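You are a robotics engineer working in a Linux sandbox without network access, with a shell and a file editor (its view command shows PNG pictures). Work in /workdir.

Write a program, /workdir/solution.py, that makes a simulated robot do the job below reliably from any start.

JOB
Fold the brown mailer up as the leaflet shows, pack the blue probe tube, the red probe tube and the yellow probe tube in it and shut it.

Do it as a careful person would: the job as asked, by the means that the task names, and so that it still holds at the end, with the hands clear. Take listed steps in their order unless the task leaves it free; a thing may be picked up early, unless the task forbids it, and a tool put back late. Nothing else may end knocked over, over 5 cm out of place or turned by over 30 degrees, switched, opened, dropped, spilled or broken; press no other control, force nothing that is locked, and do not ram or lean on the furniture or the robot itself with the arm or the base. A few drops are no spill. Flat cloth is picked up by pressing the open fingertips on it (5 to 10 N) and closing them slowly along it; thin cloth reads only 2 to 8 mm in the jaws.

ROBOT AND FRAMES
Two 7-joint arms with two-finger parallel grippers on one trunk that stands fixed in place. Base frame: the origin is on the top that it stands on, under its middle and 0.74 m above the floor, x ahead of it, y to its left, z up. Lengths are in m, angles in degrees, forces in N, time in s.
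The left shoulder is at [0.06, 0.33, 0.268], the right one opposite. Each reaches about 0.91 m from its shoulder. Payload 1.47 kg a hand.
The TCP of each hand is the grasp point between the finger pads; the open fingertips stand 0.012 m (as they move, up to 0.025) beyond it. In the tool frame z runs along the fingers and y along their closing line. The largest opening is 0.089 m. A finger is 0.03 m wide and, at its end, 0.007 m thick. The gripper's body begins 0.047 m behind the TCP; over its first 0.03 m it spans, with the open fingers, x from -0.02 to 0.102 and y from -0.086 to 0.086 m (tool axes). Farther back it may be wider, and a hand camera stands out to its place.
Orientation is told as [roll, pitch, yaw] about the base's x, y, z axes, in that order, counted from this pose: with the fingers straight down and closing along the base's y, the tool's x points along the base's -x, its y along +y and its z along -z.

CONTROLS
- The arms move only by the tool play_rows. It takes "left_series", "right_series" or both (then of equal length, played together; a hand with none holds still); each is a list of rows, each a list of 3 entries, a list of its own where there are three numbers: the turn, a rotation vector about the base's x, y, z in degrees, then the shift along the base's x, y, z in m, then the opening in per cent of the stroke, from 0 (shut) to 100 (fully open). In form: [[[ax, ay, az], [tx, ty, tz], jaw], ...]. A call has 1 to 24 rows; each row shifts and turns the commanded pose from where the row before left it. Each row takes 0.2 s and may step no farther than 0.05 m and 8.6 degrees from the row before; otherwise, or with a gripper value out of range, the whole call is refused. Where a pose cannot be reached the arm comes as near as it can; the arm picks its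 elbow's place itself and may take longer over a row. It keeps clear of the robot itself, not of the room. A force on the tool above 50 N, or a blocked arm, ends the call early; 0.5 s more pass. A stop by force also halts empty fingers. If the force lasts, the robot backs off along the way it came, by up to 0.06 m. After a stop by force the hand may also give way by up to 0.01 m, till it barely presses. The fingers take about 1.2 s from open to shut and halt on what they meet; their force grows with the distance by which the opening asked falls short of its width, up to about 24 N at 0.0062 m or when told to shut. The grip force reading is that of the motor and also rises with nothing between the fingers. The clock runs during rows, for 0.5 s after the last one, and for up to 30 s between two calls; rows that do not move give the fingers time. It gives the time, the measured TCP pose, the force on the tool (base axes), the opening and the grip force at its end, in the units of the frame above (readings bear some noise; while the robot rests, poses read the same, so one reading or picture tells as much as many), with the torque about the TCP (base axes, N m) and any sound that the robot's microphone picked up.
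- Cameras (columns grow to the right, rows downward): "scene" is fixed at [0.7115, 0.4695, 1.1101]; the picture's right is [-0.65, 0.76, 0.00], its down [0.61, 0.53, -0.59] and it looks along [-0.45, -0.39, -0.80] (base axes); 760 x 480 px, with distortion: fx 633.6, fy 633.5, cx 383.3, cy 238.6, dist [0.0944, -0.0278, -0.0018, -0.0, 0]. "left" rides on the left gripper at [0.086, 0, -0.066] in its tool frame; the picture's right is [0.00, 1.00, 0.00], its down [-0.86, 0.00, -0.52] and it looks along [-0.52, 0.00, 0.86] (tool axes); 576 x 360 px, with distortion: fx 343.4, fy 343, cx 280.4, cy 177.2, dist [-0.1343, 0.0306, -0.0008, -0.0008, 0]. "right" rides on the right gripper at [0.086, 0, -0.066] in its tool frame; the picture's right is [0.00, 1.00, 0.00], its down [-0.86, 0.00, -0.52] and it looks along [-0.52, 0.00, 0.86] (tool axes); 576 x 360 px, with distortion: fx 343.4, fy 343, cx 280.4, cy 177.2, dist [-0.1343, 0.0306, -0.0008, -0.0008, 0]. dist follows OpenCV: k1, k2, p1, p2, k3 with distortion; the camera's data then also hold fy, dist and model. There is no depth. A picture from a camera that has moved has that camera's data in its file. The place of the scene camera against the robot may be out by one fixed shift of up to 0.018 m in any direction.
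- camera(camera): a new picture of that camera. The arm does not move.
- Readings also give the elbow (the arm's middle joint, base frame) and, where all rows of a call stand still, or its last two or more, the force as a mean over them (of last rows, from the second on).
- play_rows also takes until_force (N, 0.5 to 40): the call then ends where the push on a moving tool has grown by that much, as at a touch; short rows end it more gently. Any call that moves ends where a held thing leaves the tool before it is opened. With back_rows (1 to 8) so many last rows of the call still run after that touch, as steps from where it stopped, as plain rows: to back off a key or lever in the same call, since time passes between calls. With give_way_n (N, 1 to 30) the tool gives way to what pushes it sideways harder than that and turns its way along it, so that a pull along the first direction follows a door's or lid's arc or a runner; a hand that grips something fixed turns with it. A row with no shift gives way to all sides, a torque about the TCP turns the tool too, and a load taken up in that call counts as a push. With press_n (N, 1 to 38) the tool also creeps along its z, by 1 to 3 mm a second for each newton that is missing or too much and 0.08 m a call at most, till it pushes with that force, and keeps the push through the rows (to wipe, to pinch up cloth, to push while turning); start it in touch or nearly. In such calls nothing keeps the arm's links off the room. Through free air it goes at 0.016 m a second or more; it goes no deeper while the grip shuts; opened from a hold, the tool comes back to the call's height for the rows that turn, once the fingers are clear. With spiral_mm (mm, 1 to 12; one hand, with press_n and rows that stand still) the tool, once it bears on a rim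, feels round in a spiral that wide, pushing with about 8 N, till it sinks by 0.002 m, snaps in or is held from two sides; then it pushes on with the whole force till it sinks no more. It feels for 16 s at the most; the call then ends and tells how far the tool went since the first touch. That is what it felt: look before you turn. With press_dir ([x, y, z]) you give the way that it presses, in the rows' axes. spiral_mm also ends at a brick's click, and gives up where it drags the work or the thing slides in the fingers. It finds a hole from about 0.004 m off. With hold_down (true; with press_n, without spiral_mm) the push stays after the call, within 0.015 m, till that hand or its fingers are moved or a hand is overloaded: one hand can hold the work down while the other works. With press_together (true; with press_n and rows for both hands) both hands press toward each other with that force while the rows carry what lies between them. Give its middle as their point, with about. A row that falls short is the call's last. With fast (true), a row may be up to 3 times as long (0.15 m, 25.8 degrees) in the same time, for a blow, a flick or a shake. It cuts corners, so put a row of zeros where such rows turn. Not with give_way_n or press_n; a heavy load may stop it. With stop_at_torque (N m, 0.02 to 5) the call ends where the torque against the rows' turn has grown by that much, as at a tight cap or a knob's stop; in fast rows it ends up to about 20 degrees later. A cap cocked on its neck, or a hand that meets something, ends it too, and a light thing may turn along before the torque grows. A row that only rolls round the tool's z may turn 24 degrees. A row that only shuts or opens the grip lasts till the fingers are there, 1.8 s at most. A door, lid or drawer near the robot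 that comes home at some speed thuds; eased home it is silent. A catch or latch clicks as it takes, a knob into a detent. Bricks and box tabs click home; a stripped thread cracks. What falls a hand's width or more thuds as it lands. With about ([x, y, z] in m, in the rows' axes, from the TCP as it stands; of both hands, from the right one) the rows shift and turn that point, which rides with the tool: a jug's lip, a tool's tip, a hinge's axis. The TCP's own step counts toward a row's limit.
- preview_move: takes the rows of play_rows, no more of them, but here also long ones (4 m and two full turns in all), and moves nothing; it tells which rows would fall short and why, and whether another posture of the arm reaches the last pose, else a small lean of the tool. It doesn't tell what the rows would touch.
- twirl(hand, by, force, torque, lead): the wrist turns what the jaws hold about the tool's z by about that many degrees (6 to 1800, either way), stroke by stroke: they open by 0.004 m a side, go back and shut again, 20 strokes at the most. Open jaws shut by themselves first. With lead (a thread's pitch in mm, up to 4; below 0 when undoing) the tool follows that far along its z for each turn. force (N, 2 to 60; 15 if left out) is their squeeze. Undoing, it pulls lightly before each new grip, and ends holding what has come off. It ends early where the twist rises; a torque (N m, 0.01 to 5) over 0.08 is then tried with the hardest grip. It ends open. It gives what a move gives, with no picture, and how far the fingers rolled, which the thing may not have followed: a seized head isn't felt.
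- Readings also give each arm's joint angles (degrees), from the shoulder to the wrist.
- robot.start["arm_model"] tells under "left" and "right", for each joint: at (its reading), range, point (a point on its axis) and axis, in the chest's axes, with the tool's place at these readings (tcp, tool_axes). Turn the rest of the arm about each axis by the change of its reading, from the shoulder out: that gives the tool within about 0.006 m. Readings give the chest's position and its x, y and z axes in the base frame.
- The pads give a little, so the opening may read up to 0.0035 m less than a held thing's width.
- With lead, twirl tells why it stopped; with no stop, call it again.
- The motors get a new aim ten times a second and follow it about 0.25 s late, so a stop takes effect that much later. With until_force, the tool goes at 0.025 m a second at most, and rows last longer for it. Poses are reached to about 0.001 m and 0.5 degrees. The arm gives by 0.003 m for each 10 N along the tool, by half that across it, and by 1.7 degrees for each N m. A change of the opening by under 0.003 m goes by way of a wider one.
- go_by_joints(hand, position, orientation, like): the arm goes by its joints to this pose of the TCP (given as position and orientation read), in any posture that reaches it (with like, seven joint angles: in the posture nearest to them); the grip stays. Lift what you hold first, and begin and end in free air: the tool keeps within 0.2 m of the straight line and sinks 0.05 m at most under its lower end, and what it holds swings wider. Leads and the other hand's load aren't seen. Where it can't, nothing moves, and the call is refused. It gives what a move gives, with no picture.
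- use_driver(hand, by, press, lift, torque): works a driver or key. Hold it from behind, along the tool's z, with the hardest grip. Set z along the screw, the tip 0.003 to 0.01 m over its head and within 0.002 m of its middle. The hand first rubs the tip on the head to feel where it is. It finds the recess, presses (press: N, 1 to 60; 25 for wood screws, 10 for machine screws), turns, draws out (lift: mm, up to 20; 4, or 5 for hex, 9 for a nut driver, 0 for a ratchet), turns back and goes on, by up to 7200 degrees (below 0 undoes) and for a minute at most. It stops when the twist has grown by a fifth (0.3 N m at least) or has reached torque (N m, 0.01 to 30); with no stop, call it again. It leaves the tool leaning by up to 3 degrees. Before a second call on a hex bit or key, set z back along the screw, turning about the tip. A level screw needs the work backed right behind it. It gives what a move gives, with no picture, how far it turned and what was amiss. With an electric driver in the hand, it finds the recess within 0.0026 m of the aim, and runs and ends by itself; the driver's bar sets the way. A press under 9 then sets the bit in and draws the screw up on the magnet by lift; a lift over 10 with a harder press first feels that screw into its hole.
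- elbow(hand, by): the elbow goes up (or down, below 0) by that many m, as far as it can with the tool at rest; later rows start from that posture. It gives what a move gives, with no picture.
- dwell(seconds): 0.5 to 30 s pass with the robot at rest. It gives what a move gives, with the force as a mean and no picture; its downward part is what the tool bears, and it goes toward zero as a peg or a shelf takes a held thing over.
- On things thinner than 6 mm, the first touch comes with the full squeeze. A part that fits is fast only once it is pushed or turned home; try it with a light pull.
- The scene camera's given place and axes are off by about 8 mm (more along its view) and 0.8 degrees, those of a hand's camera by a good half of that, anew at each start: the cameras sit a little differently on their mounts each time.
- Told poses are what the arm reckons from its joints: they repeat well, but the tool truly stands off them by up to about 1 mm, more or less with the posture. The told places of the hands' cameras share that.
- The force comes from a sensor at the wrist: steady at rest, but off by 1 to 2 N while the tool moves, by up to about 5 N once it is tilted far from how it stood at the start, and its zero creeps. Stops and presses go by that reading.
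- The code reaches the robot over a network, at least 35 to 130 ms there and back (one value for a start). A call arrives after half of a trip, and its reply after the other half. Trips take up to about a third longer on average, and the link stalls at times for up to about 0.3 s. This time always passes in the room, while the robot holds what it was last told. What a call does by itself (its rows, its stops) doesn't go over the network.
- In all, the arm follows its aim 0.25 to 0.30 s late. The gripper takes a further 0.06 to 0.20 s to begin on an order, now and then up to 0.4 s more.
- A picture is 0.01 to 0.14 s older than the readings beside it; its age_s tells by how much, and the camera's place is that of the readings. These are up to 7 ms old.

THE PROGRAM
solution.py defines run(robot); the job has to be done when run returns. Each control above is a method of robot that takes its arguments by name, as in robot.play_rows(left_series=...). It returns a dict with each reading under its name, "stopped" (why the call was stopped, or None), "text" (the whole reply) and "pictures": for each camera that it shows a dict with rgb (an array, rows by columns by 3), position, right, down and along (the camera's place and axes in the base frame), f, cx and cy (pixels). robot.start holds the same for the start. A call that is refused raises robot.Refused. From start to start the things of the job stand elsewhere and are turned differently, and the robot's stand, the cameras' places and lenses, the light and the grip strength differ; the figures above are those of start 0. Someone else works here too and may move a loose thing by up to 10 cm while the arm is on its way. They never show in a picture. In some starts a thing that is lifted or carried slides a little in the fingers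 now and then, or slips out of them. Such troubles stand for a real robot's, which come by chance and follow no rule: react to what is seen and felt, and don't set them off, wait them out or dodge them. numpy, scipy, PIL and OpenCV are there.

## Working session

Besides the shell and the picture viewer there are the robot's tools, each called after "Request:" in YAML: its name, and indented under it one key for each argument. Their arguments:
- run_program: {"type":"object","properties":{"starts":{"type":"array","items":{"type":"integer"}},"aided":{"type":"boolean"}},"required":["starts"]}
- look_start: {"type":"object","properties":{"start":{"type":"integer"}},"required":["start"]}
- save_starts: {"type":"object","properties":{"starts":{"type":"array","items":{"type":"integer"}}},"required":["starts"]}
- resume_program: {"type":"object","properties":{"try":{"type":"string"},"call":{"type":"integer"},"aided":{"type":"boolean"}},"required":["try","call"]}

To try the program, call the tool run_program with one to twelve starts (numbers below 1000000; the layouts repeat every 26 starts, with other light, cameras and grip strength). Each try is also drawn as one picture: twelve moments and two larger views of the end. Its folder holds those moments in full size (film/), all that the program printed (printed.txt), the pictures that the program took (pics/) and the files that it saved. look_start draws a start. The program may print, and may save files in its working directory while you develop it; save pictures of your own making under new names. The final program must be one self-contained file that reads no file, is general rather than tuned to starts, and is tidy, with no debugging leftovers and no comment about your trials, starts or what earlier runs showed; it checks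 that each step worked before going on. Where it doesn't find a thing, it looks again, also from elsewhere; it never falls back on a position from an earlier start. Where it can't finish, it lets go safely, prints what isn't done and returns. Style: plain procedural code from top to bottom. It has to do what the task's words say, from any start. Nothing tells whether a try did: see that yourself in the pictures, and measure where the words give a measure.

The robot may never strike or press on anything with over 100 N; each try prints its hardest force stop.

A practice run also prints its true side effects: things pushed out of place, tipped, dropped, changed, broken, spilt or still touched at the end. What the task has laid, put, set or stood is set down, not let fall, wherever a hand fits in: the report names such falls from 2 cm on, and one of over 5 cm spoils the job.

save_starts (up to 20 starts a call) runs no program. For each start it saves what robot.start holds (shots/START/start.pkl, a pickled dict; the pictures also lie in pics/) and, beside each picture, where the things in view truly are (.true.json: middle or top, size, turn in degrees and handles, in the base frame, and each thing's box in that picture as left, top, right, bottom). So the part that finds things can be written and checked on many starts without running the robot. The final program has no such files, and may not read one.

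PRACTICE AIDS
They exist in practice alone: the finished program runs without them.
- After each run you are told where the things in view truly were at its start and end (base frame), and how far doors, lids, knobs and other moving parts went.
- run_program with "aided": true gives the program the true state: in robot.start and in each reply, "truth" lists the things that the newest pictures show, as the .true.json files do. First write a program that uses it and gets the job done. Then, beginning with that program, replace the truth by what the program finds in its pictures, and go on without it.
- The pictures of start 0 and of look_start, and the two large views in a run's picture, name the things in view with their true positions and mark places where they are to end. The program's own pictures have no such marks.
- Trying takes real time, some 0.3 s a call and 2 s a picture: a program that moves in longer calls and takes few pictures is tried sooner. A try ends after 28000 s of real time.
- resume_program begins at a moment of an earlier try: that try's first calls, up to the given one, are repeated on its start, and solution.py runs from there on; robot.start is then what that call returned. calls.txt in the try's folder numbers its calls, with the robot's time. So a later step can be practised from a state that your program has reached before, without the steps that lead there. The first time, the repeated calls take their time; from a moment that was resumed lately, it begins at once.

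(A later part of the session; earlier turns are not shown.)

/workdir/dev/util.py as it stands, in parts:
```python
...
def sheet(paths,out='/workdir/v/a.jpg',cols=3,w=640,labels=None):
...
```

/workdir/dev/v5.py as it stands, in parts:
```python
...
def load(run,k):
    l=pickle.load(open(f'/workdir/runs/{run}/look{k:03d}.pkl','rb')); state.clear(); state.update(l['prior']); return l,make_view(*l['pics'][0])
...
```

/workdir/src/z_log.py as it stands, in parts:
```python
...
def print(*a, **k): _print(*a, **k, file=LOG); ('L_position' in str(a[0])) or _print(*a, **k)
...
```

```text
truly, at the start (base frame, m): brown mailer middle [0.181, 0.149, 0.002], turned 100.0 degrees; blue probe tube middle [0.19, -0.108, 0.009], turned 179.0 degrees; brown mailer inside top [0.177, 0.148, 0.003], turned 100.0 degrees; red probe tube middle [0.138, -0.168, 0.009], turned 177.0 degrees; yellow probe tube middle [0.113, -0.221, 0.009], turned -179.0 degrees; brown mailer front wall middle [0.258, 0.163, 0.002], turned to 0.0 degrees (shut 90.0, open 0.0); brown mailer left front ear middle [0.282, 0.027, 0.002], turned to -0.0 degrees (shut 90.0, open 0.0); brown mailer left outer wall middle [0.208, 0.002, 0.002], turned to -0.0 degrees (shut 90.0, open 0.0); brown mailer left wall top middle [0.214, -0.03, 0.002], turned to -0.0 degrees (shut 90.0, open 0.0); brown mailer right front ear middle [0.232, 0.297, 0.002], turned to -0.0 degrees (shut 90.0, open 0.0); brown mailer left inner wall middle [0.22, -0.062, 0.002], turned to 0.0 degrees (shut 90.0, open 0.0); brown mailer back wall middle [0.104, 0.134, 0.002], turned to -0.0 degrees (shut 90.0, open 0.0); brown mailer left back ear middle [0.13, 0.0, 0.002], turned to 0.0 degrees (shut 90.0, open 0.0); brown mailer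 right outer wall middle [0.155, 0.295, 0.002], turned to -0.0 degrees (shut 90.0, open 0.0); brown mailer right wall top middle [0.149, 0.327, 0.002], turned to -0.0 degrees (shut 90.0, open 0.0)
truly, at the end (base frame, m): brown mailer middle [0.286, 0.054, 0.002], turned 91.0 degrees; brown mailer left wall top middle [0.288, -0.062, 0.061], turned to 87.9 degrees (shut 90.0, open 0.0); brown mailer left front ear middle [0.316, -0.062, 0.03], turned to 89.4 degrees (shut 90.0, open 0.0); brown mailer left outer wall middle [0.288, -0.065, 0.031], turned to 89.5 degrees (shut 90.0, open 0.0); brown mailer left inner wall middle [0.288, -0.058, 0.032], turned to 91.4 degrees (shut 90.0, open 0.0); brown mailer left lid wing middle [0.286, -0.053, 0.037], turned to 93.6 degrees (shut 90.0, open 0.0); brown mailer right wall top middle [0.283, 0.17, 0.06], turned to 94.5 degrees (shut 90.0, open 0.0); brown mailer lid middle [0.285, 0.054, 0.058], turned to 91.5 degrees (shut 90.0, open 0.0); brown mailer front wall middle [0.335, 0.055, 0.031], turned to 88.5 degrees (shut 90.0, open 0.0); brown mailer tuck flap middle [0.332, 0.055, 0.03], turned to 88.0 degrees (shut 90.0, open 0.0); brown mailer right front ear middle [0.312, 0.171, 0.03], turned to 89.4 degrees (shut 90.0, open 0.0); brown mailer right lid wing middle [0.282, 0.162, 0.037], turned to 89.0 degrees (shut 90.0, open 0.0); brown mailer right outer wall middle [0.283, 0.174, 0.031], turned to 89.6 degrees (shut 90.0, open 0.0); brown mailer right inner wall middle [0.284, 0.166, 0.031], turned to 84.8 degrees (shut 90.0, open 0.0); brown mailer back wall middle [0.237, 0.053, 0.031], turned to 91.3 degrees (shut 90.0, open 0.0)
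truly, parts that move: brown mailer front wall turns from 90 (shut) to 0 (open) degrees: 0 at the start, 0 to 139.8 on the way, 88.5 at the end; brown mailer left front ear turns from 90 (shut) to 0 (open) degrees: -0 at the start, -10.4 to 136.4 on the way, 89.4 at the end; brown mailer left outer wall turns from 90 (shut) to 0 (open) degrees: -0 at the start, -0 to 90.4 on the way, 89.5 at the end; brown mailer left wall top turns from 90 (shut) to 0 (open) degrees: -0 at the start, -0 to 88.9 on the way, 87.9 at the end; brown mailer right front ear turns from 90 (shut) to 0 (open) degrees: -0 at the start, -10.4 to 161.7 on the way, 89.4 at the end; brown mailer left inner wall turns from 90 (shut) to 0 (open) degrees: 0 at the start, 0 to 109.8 on the way, 91.4 at the end; brown mailer back wall turns from 90 (shut) to 0 (open) degrees: -0 at the start, -0 to 141.8 on the way, 91.3 at the end; brown mailer left back ear turns from 90 (shut) to 0 (open) degrees: 0 at the start, -12.1 to 155 on the way, 89.4 at the end
The mailer is folded, packed and shut.

start 234: the program ran to its end; ended at 740 s after 359 calls; force stops 0; side effects: none; picture: runs/105_start234/film.png
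truly, at the start (base frame, m): brown mailer middle [0.207, 0.118, 0.002], turned 102.0 degrees; blue probe tube middle [0.084, -0.105, 0.009], turned 178.0 degrees; brown mailer inside top [0.203, 0.117, 0.003], turned 102.0 degrees; red probe tube middle [0.188, -0.213, 0.009], turned 176.0 degrees; yellow probe tube middle [0.219, -0.29, 0.009], turned -180.0 degrees; brown mailer left front ear middle [0.311, -0.001, 0.002], turned to -0.0 degrees (shut 90.0, open 0.0); brown mailer front wall middle [0.284, 0.134, 0.002], turned to 0.0 degrees (shut 90.0, open 0.0); brown mailer left outer wall middle [0.238, -0.028, 0.002], turned to -0.0 degrees (shut 90.0, open 0.0); brown mailer left wall top middle [0.245, -0.06, 0.002], turned to -0.0 degrees (shut 90.0, open 0.0); brown mailer left inner wall middle [0.251, -0.091, 0.002], turned to 0.0 degrees (shut 90.0, open 0.0); brown mailer right front ear middle [0.255, 0.268, 0.002], turned to -0.0 degrees (shut 90.0, open 0.0); brown mailer left back ear middle [0.16, -0.032, 0.002], turned to 0.0 degrees (shut 90.0, open 0.0); brown mailer back wall middle [0.13, 0.102, 0.002], turned to -0.0 degrees (shut 90.0, open 0.0); brown mailer right outer wall middle [0.177, 0.264, 0.002], turned to -0.0 degrees (shut 90.0, open 0.0); brown mailer right wall top middle [0.17, 0.296, 0.002], turned to -0.0 degrees (shut 90.0, open 0.0); brown mailer right back ear middle [0.104, 0.237, 0.002], turned to 0.0 degrees (shut 90.0, open 0.0)
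truly, at the end (base frame, m): brown mailer middle [0.285, 0.052, 0.002], turned 91.0 degrees; brown mailer left wall top middle [0.287, -0.064, 0.061], turned to 87.5 degrees (shut 90.0, open 0.0); brown mailer left front ear middle [0.315, -0.064, 0.03], turned to 89.4 degrees (shut 90.0, open 0.0); brown mailer left outer wall middle [0.287, -0.067, 0.031], turned to 89.5 degrees (shut 90.0, open 0.0); brown mailer left inner wall middle [0.287, -0.06, 0.032], turned to 91.8 degrees (shut 90.0, open 0.0); brown mailer left lid wing middle [0.285, -0.055, 0.037], turned to 92.2 degrees (shut 90.0, open 0.0); brown mailer right wall top middle [0.283, 0.168, 0.06], turned to 94.6 degrees (shut 90.0, open 0.0); brown mailer lid middle [0.285, 0.052, 0.058], turned to 91.5 degrees (shut 90.0, open 0.0); brown mailer front wall middle [0.334, 0.053, 0.031], turned to 89.0 degrees (shut 90.0, open 0.0); brown mailer tuck flap middle [0.331, 0.053, 0.03], turned to 88.1 degrees (shut 90.0, open 0.0); brown mailer right front ear middle [0.311, 0.169, 0.03], turned to 89.4 degrees (shut 90.0, open 0.0); brown mailer right lid wing middle [0.282, 0.16, 0.037], turned to 89.1 degrees (shut 90.0, open 0.0); brown mailer right outer wall middle [0.283, 0.172, 0.031], turned to 89.6 degrees (shut 90.0, open 0.0); brown mailer right inner wall middle [0.283, 0.164, 0.031], turned to 84.7 degrees (shut 90.0, open 0.0); brown mailer back wall middle [0.237, 0.051, 0.031], turned to 91.3 degrees (shut 90.0, open 0.0)
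truly, parts that move: brown mailer left front ear turns from 90 (shut) to 0 (open) degrees: -0 at the start, -10.3 to 137.8 on the way, 89.4 at the end; brown mailer front wall turns from 90 (shut) to 0 (open) degrees: 0 at the start, 0 to 139.8 on the way, 89 at the end; brown mailer left outer wall turns from 90 (shut) to 0 (open) degrees: -0 at the start, -0 to 90.5 on the way, 89.5 at the end; brown mailer left wall top turns from 90 (shut) to 0 (open) degrees: -0 at the start, -0 to 89.2 on the way, 87.5 at the end; brown mailer left inner wall turns from 90 (shut) to 0 (open) degrees: 0 at the start, 0 to 110.5 on the way, 91.8 at the end; brown mailer right front ear turns from 90 (shut) to 0 (open) degrees: -0 at the start, -10.3 to 164.3 on the way, 89.4 at the end; brown mailer left back ear turns from 90 (shut) to 0 (open) degrees: 0 at the start, -12.9 to 153.9 on the way, 89.4 at the end; brown mailer back wall turns from 90 (shut) to 0 (open) degrees: -0 at the start, -0 to 142.2 on the way, 91.3 at the end
While packing the tubes: no tube is between the right fingers.
The mailer is folded, packed and shut.

start 235: the program ran to its end; ended at 676 s after 316 calls; force stops 0; side effects: none; picture: runs/105_start235/film.png
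truly, at the start (base frame, m): brown mailer middle [0.317, 0.208, 0.002], turned 91.0 degrees; blue probe tube middle [0.21, -0.09, 0.009], turned 161.0 degrees; brown mailer inside top [0.313, 0.208, 0.003], turned 91.0 degrees; red probe tube middle [0.244, -0.163, 0.009], turned -177.0 degrees; yellow probe tube middle [0.109, -0.205, 0.009], turned 178.0 degrees; brown mailer left inner wall middle [0.322, -0.006, 0.002], turned to 0.0 degrees (shut 90.0, open 0.0); brown mailer front wall middle [0.395, 0.21, 0.002], turned to -0.0 degrees (shut 90.0, open 0.0); brown mailer left wall top middle [0.321, 0.026, 0.002], turned to 0.0 degrees (shut 90.0, open 0.0); brown mailer back wall middle [0.239, 0.206, 0.002], turned to -0.0 degrees (shut 90.0, open 0.0); brown mailer left front ear middle [0.397, 0.073, 0.002], turned to -0.0 degrees (shut 90.0, open 0.0); brown mailer left outer wall middle [0.321, 0.059, 0.002], turned to -0.0 degrees (shut 90.0, open 0.0); brown mailer left back ear middle [0.243, 0.069, 0.002], turned to 0.0 degrees (shut 90.0, open 0.0); brown mailer right front ear middle [0.391, 0.347, 0.002], turned to -0.0 degrees (shut 90.0, open 0.0); brown mailer right outer wall middle [0.314, 0.357, 0.002], turned to -0.0 degrees (shut 90.0, open 0.0); brown mailer lid middle [0.162, 0.205, 0.002], turned to -0.0 degrees (shut 90.0, open 0.0); brown mailer right back ear middle [0.237, 0.344, 0.002], turned to 0.0 degrees (shut 90.0, open 0.0)
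truly, at the end (base frame, m): brown mailer middle [0.287, 0.051, 0.002], turned 92.0 degrees; brown mailer left wall top middle [0.29, -0.066, 0.061], turned to 87.7 degrees (shut 90.0, open 0.0); brown mailer left front ear middle [0.318, -0.065, 0.03], turned to 89.4 degrees (shut 90.0, open 0.0); brown mailer left outer wall middle [0.29, -0.069, 0.031], turned to 89.5 degrees (shut 90.0, open 0.0); brown mailer left inner wall middle [0.29, -0.062, 0.032], turned to 91.6 degrees (shut 90.0, open 0.0); brown mailer left lid wing middle [0.288, -0.056, 0.037], turned to 92.8 degrees (shut 90.0, open 0.0); brown mailer right wall top middle [0.283, 0.167, 0.06], turned to 94.5 degrees (shut 90.0, open 0.0); brown mailer lid middle [0.286, 0.051, 0.058], turned to 91.5 degrees (shut 90.0, open 0.0); brown mailer front wall middle [0.336, 0.052, 0.031], turned to 89.0 degrees (shut 90.0, open 0.0); brown mailer tuck flap middle [0.333, 0.052, 0.03], turned to 88.1 degrees (shut 90.0, open 0.0); brown mailer right lid wing middle [0.282, 0.159, 0.037], turned to 88.9 degrees (shut 90.0, open 0.0); brown mailer right inner wall middle [0.283, 0.163, 0.031], turned to 84.8 degrees (shut 90.0, open 0.0); brown mailer back wall middle [0.238, 0.049, 0.031], turned to 91.3 degrees (shut 90.0, open 0.0)
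truly, parts that move: brown mailer left inner wall turns from 90 (shut) to 0 (open) degrees: 0 at the start, 0 to 110.2 on the way, 91.6 at the end; brown mailer front wall turns from 90 (shut) to 0 (open) degrees: -0 at the start, -0 to 139.6 on the way, 89 at the end; brown mailer left wall top turns from 90 (shut) to 0 (open) degrees: 0 at the start, 0 to 89.4 on the way, 87.7 at the end; brown mailer back wall turns from 90 (shut) to 0 (open) degrees: -0 at the start, -0.1 to 142 on the way, 91.3 at the end; brown mailer left front ear turns from 90 (shut) to 0 (open) degrees: -0 at the start, -9.8 to 138.8 on the way, 89.4 at the end; brown mailer left outer wall turns from 90 (shut) to 0 (open) degrees: -0 at the start, -0 to 90.4 on the way, 89.5 at the end; brown mailer left back ear turns from 90 (shut) to 0 (open) degrees: 0 at the start, -12.6 to 153.8 on the way, 89.4 at the end; brown mailer right front ear turns from 90 (shut) to 0 (open) degrees: -0 at the start, -9.8 to 163.2 on the way, 89.4 at the end
The mailer is folded, packed and shut.

start 237: the program ran to its end; ended at 703 s after 333 calls; force stops 0; side effects: none; picture: runs/105_start237/film.png
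truly, at the start (base frame, m): brown mailer middle [0.235, 0.157, 0.002], turned 95.0 degrees; blue probe tube middle [0.075, -0.072, 0.009], turned 179.0 degrees; brown mailer inside top [0.231, 0.157, 0.003], turned 95.0 degrees; red probe tube middle [0.234, -0.173, 0.009], turned -155.0 degrees; yellow probe tube middle [0.205, -0.264, 0.009], turned -174.0 degrees; brown mailer front wall middle [0.313, 0.165, 0.002], turned to 0.0 degrees (shut 90.0, open 0.0); brown mailer left front ear middle [0.325, 0.028, 0.002], turned to -0.0 degrees (shut 90.0, open 0.0); brown mailer left outer wall middle [0.25, 0.009, 0.002], turned to -0.0 degrees (shut 90.0, open 0.0); brown mailer left wall top middle [0.253, -0.024, 0.002], turned to -0.0 degrees (shut 90.0, open 0.0); brown mailer left inner wall middle [0.256, -0.056, 0.002], turned to 0.0 degrees (shut 90.0, open 0.0); brown mailer right outer wall middle [0.221, 0.305, 0.002], turned to -0.0 degrees (shut 90.0, open 0.0); brown mailer back wall middle [0.157, 0.15, 0.002], turned to -0.0 degrees (shut 90.0, open 0.0); brown mailer left back ear middle [0.172, 0.013, 0.002], turned to 0.0 degrees (shut 90.0, open 0.0); brown mailer right wall top middle [0.218, 0.338, 0.002], turned to -0.0 degrees (shut 90.0, open 0.0); brown mailer right inner wall middle [0.215, 0.37, 0.002], turned to 0.0 degrees (shut 90.0, open 0.0); brown mailer right back ear middle [0.146, 0.286, 0.002], turned to 0.0 degrees (shut 90.0, open 0.0)
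truly, at the end (base frame, m): brown mailer middle [0.285, 0.056, 0.002], turned 92.0 degrees; brown mailer left wall top middle [0.29, -0.061, 0.061], turned to 87.3 degrees (shut 90.0, open 0.0); brown mailer left front ear middle [0.318, -0.06, 0.03], turned to 89.4 degrees (shut 90.0, open 0.0); brown mailer left outer wall middle [0.29, -0.064, 0.031], turned to 89.5 degrees (shut 90.0, open 0.0); brown mailer left lid wing middle [0.288, -0.052, 0.037], turned to 90.4 degrees (shut 90.0, open 0.0); brown mailer left inner wall middle [0.289, -0.057, 0.032], turned to 92.0 degrees (shut 90.0, open 0.0); brown mailer right wall top middle [0.281, 0.172, 0.06], turned to 94.6 degrees (shut 90.0, open 0.0); brown mailer lid middle [0.285, 0.056, 0.058], turned to 91.5 degrees (shut 90.0, open 0.0); brown mailer front wall middle [0.335, 0.057, 0.031], turned to 89.0 degrees (shut 90.0, open 0.0); brown mailer tuck flap middle [0.332, 0.057, 0.03], turned to 88.1 degrees (shut 90.0, open 0.0); brown mailer right lid wing middle [0.28, 0.164, 0.037], turned to 89.0 degrees (shut 90.0, open 0.0); brown mailer right inner wall middle [0.281, 0.168, 0.031], turned to 84.7 degrees (shut 90.0, open 0.0); brown mailer back wall middle [0.237, 0.054, 0.031], turned to 91.3 degrees (shut 90.0, open 0.0)
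truly, parts that move: brown mailer front wall turns from 90 (shut) to 0 (open) degrees: 0 at the start, 0 to 139.5 on the way, 89 at the end; brown mailer left front ear turns from 90 (shut) to 0 (open) degrees: -0 at the start, -9.7 to 136.3 on the way, 89.4 at the end; brown mailer left outer wall turns from 90 (shut) to 0 (open) degrees: -0 at the start, -0 to 90.5 on the way, 89.5 at the end; brown mailer left wall top turns from 90 (shut) to 0 (open) degrees: -0 at the start, -0 to 89.1 on the way, 87.3 at the end; brown mailer left inner wall turns from 90 (shut) to 0 (open) degrees: 0 at the start, 0 to 110.7 on the way, 92 at the end; brown mailer right outer wall turns from 90 (shut) to 0 (open) degrees: -0 at the start, -0.2 to 90 on the way, 89.6 at the end; brown mailer back wall turns from 90 (shut) to 0 (open) degrees: -0 at the start, -0.1 to 142 on the way, 91.3 at the end; brown mailer left back ear turns from 90 (shut) to 0 (open) degrees: 0 at the start, -12.6 to 152.4 on the way, 89.4 at the end
The mailer is folded, packed and shut.
```

```bash
cd /workdir && cp solution.py good_105.py && rm -rf src_105 && cp -r src src_105 && python3 - <<'E'
import glob,os
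from dev.util import *
ims=[];lab=[];ims2=[]
for d in sorted(glob.glob('runs/105_start*')):
    r=sorted(glob.glob(d+'/pics/*_right.png'))[-1]; l=sorted(glob.glob(d+'/pics/*_left.png'))[-1]
    a=np.array(Image.open(r).convert('RGB'))[:,150:430]; b=np.array(Image.open(l).convert('RGB'))[:,170:400]
    ims.append(np.hstack([a,b])); lab.append(d[-3:])
sheet(ims,cols=4,w=440,labels=lab)
E
grep -n -B12 -A8 "passed its limit" runs/105_start220/calls.txt | cut -c1-200 | head -60; head -3 runs/105_start220/calls.txt | cut -c1-300
```

```text
1 3.9 s go_by_joints
2 7.5 s go_by_joints
3 11.0 s play_rows
```

View /workdir/v/a.jpg

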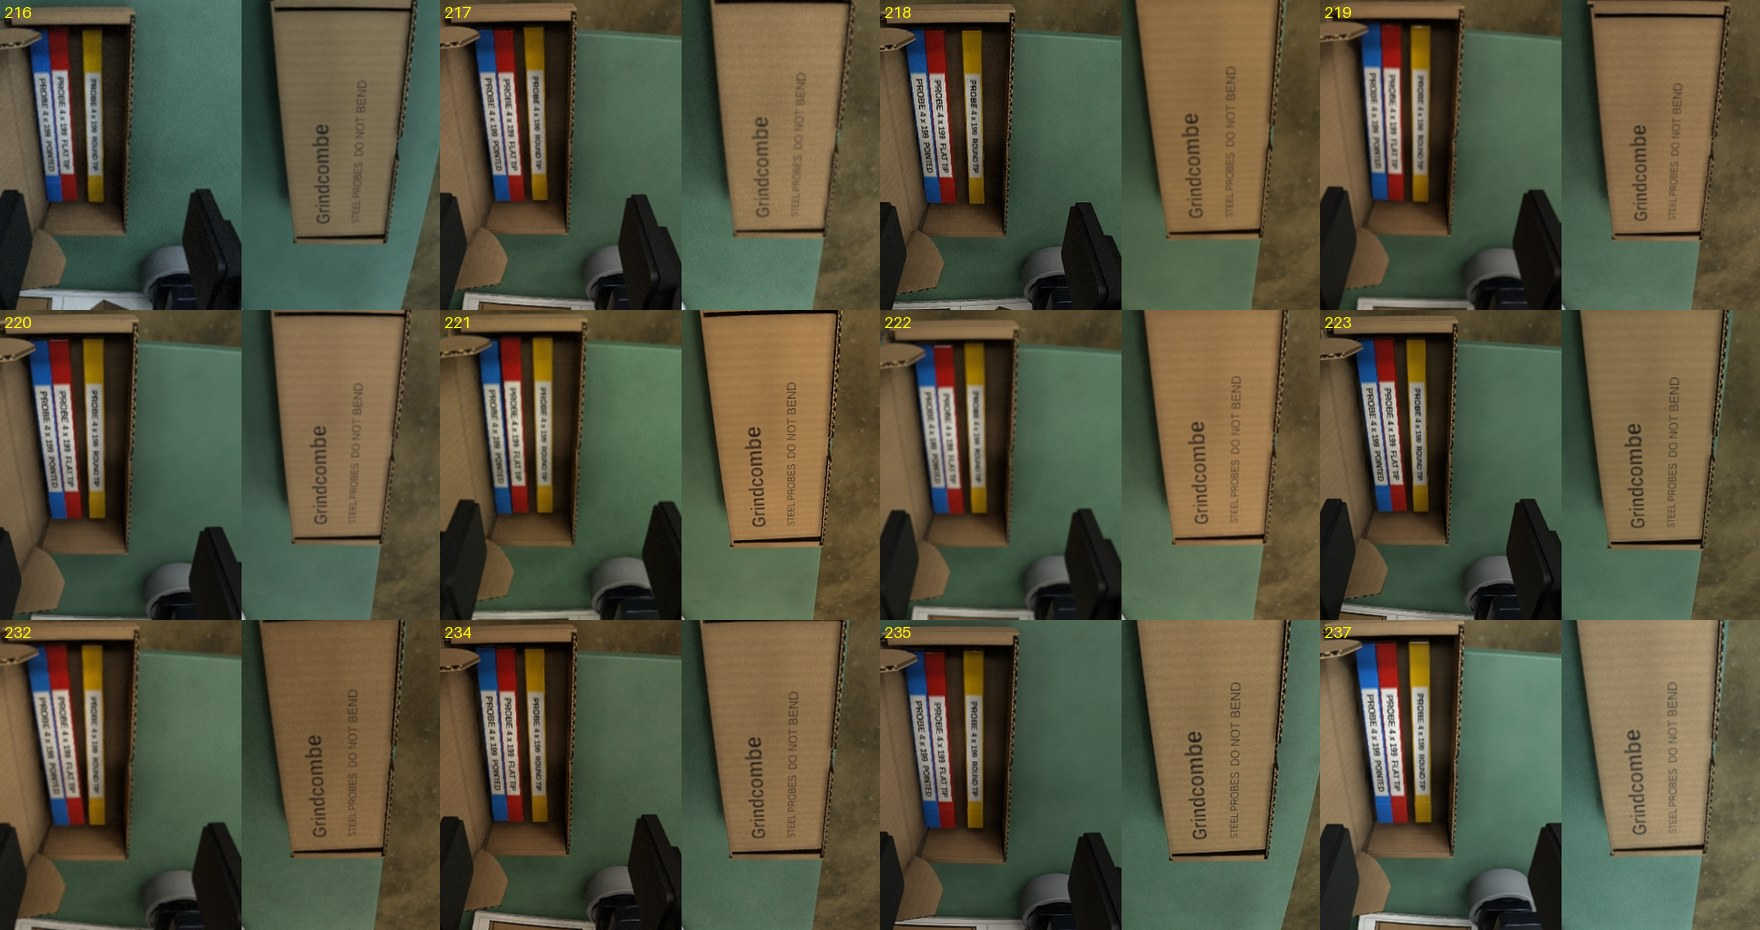

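```bash
cd /workdir && for s in 216 217 218 223 234; do echo $s $(ls runs/105_start$s/pics/*_right.png | xargs -n1 basename | cut -c1-3 | tail -n +7 | tr '\n' ' '); done; grep -n "go_by_joints\|camera\|dwell" runs/105_start220/calls.txt | sed -n 25,62p | cut -d: -f2 | tr '\n' ';' | cut -c1-1500; echo; grep -c . runs/105_start220/calls.txt; awk '{ $1="";$2="";$3=""; print}' runs/105_start220/calls.txt | sort | uniq -c; ls runs/105_start220
```

```text
216 259 261 263 276 282 284 297 299 301 304 306 315 327 334 336 344 357
217 253 255 268 274 276 290 292 294 303 315 322 324 332 345
218 244 246 259 265 267 276 288 295 297 311 313 315 323 336
223 250 252 265 271 273 282 294 301 303 317 319 321 329 342
234 252 255 263 276 282 284 298 300 302 311 323 330 332 340 353
91 201.9 s camera;94 212.7 s dwell;97 221.4 s dwell;100 226.0 s camera;119 271.8 s camera;120 276.3 s go_by_joints;138 311.4 s camera;143 326.6 s dwell;146 337.6 s dwell;151 345.9 s camera;161 373.4 s go_by_joints;164 379.8 s go_by_joints;166 381.8 s camera;174 399.0 s camera;185 420.0 s camera;190 437.6 s dwell;195 446.3 s camera;196 448.9 s go_by_joints;213 482.8 s camera;216 495.8 s dwell;219 502.2 s camera;220 505.3 s go_by_joints;223 510.6 s camera;225 513.4 s camera;237 532.0 s camera;243 544.2 s camera;245 547.5 s camera;253 560.3 s camera;265 580.4 s camera;271 592.4 s camera;273 595.8 s camera;281 609.0 s camera;293 629.2 s camera;308 658.9 s camera;310 663.0 s camera;317 678.3 s dwell;320 683.7 s camera;329 707.0 s dwell;

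345
     41    camera
     12    dwell
     17    elbow
     13    go_by_joints
    262    play_rows
calls.txt
film
film.png
pics
printed.txt
solution.py
```

```bash
cd /workdir && python3 - <<'E'
from dev.util import *
P=[(216,297),(216,306),(217,290),(217,292),(218,295),(218,311),(223,301),(223,317),(234,298),(234,300)]
import glob
rows=[]
for s,ns in ((216,(259,261,263,276,282,284,297,299,301,304,306,315)),(217,(253,255,268,274,276,290,292,294)),(218,(244,246,259,265,267,276,288,295,297,311,313,315)),(223,(250,252,265,271,273,282,294,301,303,317,319,321)),(234,(252,255,263,276,282,284,298,300,302))):
    print(s,[(n,tuple(int(x*1000) for x in load(f'runs/105_start{s}/pics/{n}_right.png')['position'])) for n in ns])
E
sed -n 112,152p runs/105_start220/calls.txt | tr '\n' ';'
```

```text
216 [(259, (398, 115, 300)), (261, (336, -19, 205)), (263, (358, -59, 205)), (276, (397, 115, 300)), (282, (397, 116, 300)), (284, (339, -165, 205)), (297, (397, 113, 301)), (299, (340, -165, 205)), (301, (264, -144, 205)), (304, (396, 116, 300)), (306, (324, -145, 170)), (315, (342, -69, 205))]
217 [(253, (398, 117, 301)), (255, (295, -55, 205)), (268, (398, 116, 300)), (274, (397, 115, 299)), (276, (324, -162, 169)), (290, (398, 115, 300)), (292, (325, -162, 169)), (294, (321, -82, 169))]
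218 [(244, (398, 115, 300)), (246, (236, -134, 206)), (259, (397, 116, 301)), (265, (397, 115, 300)), (267, (280, -201, 171)), (276, (342, -69, 206)), (288, (399, 115, 301)), (295, (399, 115, 300)), (297, (390, -260, 170)), (311, (397, 115, 300)), (313, (391, -261, 170)), (315, (370, -172, 168))]
223 [(250, (397, 114, 300)), (252, (345, 3, 205)), (265, (398, 115, 300)), (271, (399, 115, 301)), (273, (364, -164, 170)), (282, (342, -70, 205)), (294, (399, 113, 301)), (301, (398, 114, 300)), (303, (395, -210, 169)), (317, (396, 114, 300)), (319, (396, -211, 170)), (321, (402, -135, 169))]
234 [(252, (399, 112, 300)), (255, (272, -111, 169)), (263, (341, -71, 205)), (276, (398, 112, 300)), (282, (398, 112, 301)), (284, (375, -226, 170)), (298, (398, 110, 302)), (300, (377, -225, 169)), (302, (436, -167, 169))]
112 258.0 s play_rows;113 259.5 s play_rows;114 262.2 s play_rows;115 263.7 s play_rows;116 265.9 s play_rows;117 267.6 s play_rows;118 271.6 s play_rows;119 271.8 s camera;120 276.3 s go_by_joints;121 279.9 s play_rows;122 281.8 s play_rows;123 283.4 s play_rows;124 285.5 s play_rows;125 287.6 s play_rows;126 288.5 s elbow;127 290.6 s play_rows;128 292.7 s play_rows;129 293.8 s elbow;130 295.9 s play_rows;131 296.8 s play_rows;132 299.2 s play_rows;133 302.5 s play_rows;134 306.1 s play_rows;135 307.8 s play_rows;136 309.4 s play_rows;137 311.3 s play_rows;138 311.4 s camera;139 316.1 s play_rows;140 317.0 s elbow;141 317.9 s play_rows;142 323.0 s play_rows;143 326.6 s dwell;144 328.9 s play_rows;145 333.9 s play_rows;146 337.6 s dwell;147 339.8 s play_rows;148 343.9 s play_rows;149 344.9 s elbow;150 345.8 s play_rows;151 345.9 s camera;152 350.6 s play_rows;
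```

```bash
cd /workdir && sed -n 151,190p runs/105_start220/calls.txt | tr '\n' ';'; echo; echo; grep -n camera runs/105_start222/calls.txt | sed -n 17,26p | tr '\n' ';'; echo; sed -n 146,170p runs/105_start222/calls.txt | tr '\n' ';'; echo; echo; sed -n 140,175p runs/099_start212/calls.txt | tr '\n' ';'; cat runs/099_start212/printed.txt; python3 - <<'E'
from dev.util import *
P=[(216,284),(216,299),(217,276),(217,292),(218,297),(218,313),(223,303),(223,319),(234,284),(234,300)]
sheet([f'runs/105_start{s}/pics/{n}_right.png' for s,n in P],cols=4,w=400,labels=[f'{s} {n}' for s,n in P])
E
```

```text
151 345.9 s camera;152 350.6 s play_rows;153 351.6 s elbow;154 352.5 s play_rows;155 354.8 s play_rows;156 360.2 s play_rows;157 364.6 s play_rows;158 365.8 s play_rows;159 368.7 s play_rows;160 370.1 s play_rows;161 373.4 s go_by_joints;162 375.8 s play_rows;163 377.9 s play_rows;164 379.8 s go_by_joints;165 381.6 s play_rows;166 381.8 s camera;167 388.1 s play_rows;168 389.1 s elbow;169 390.6 s play_rows;170 394.2 s play_rows;171 395.9 s play_rows;172 397.6 s play_rows;173 398.8 s play_rows;174 399.0 s camera;175 405.2 s play_rows;176 406.2 s elbow;177 407.1 s play_rows;178 409.1 s play_rows;179 410.6 s play_rows;180 412.9 s play_rows;181 414.3 s play_rows;182 418.0 s play_rows;183 419.0 s elbow;184 419.9 s play_rows;185 420.0 s camera;186 426.9 s play_rows;187 427.8 s elbow;188 428.7 s play_rows;189 434.0 s play_rows;190 437.6 s dwell;

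117:117 258.9 s camera;135:135 296.5 s camera;148:148 330.4 s camera;172:172 378.9 s camera;182:182 404.4 s camera;200:200 439.5 s camera;206:206 458.6 s camera;210:210 465.5 s camera;212:212 468.4 s camera;224:224 487.6 s camera;
146 329.5 s elbow;147 330.4 s play_rows;148 330.4 s camera;149 335.0 s play_rows;150 335.9 s elbow;151 336.7 s play_rows;152 338.9 s play_rows;153 344.3 s play_rows;154 348.1 s play_rows;155 349.5 s play_rows;156 351.2 s play_rows;157 353.1 s play_rows;158 355.1 s play_rows;159 356.5 s play_rows;160 360.4 s play_rows;161 361.8 s play_rows;162 363.0 s play_rows;163 365.2 s play_rows;164 366.6 s play_rows;165 368.4 s play_rows;166 369.9 s play_rows;167 372.1 s play_rows;168 373.5 s play_rows;169 377.1 s play_rows;170 378.0 s elbow;

140 318.1 s camera;141 322.8 s play_rows;142 323.8 s elbow;143 324.6 s play_rows;144 329.7 s play_rows;145 333.3 s dwell;146 335.6 s play_rows;147 340.7 s play_rows;148 344.3 s dwell;149 346.6 s play_rows;150 350.7 s play_rows;151 351.6 s elbow;152 352.5 s play_rows;153 352.6 s camera;154 357.5 s play_rows;155 358.5 s elbow;156 359.5 s play_rows;157 361.9 s play_rows;158 367.4 s play_rows;159 371.9 s play_rows;160 373.4 s play_rows;161 375.2 s play_rows;162 377.3 s play_rows;163 379.3 s play_rows;164 383.2 s play_rows;165 384.7 s play_rows;166 385.8 s play_rows;167 387.9 s play_rows;168 389.5 s play_rows;169 392.6 s go_by_joints;170 395.1 s play_rows;171 397.2 s play_rows;172 399.2 s go_by_joints;173 401.1 s play_rows;174 401.2 s camera;175 408.0 s play_rows;While folding the second side: the left hand stopped in row 3 (right hand): the force on the tool passed its limit at 50 N (the readings are from after the stop); the commanded pose is now the measured one.
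While packing the tubes: no tube is between the right fingers.
While shutting the lid: the lid has sprung open again.
The mailer is folded, packed and shut.
```

View /workdir/v/a.jpg

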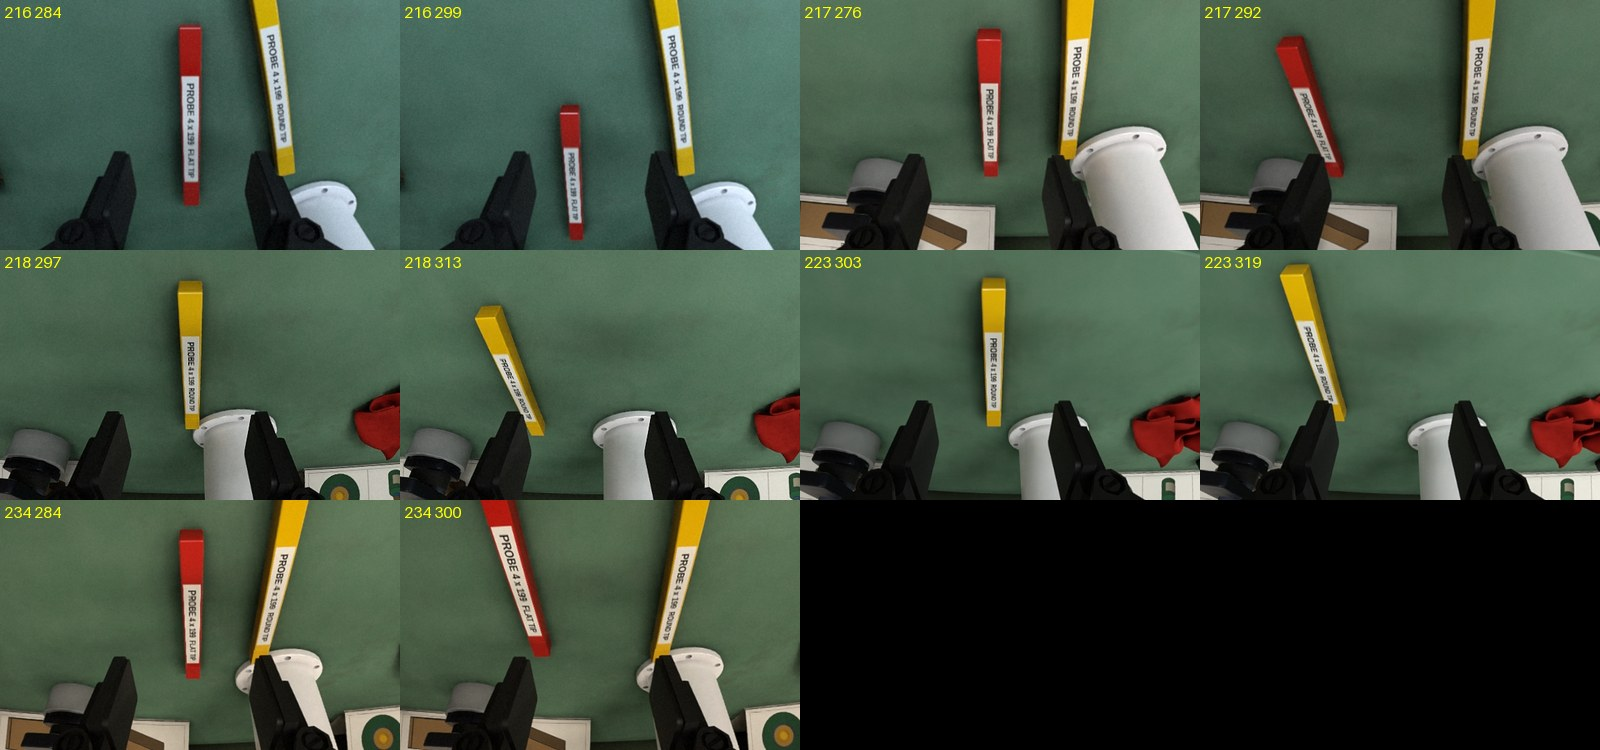

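```bash
cd /workdir && cmp solution.py runs/105_start237/solution.py && echo same && grep -n "open(\|pickle\|truth\|import " solution.py; grep -c "print(" solution.py
```

```text
same
9:import re
11:import cv2
12:import numpy as np
13:from scipy.spatial.transform import Rotation
4
```

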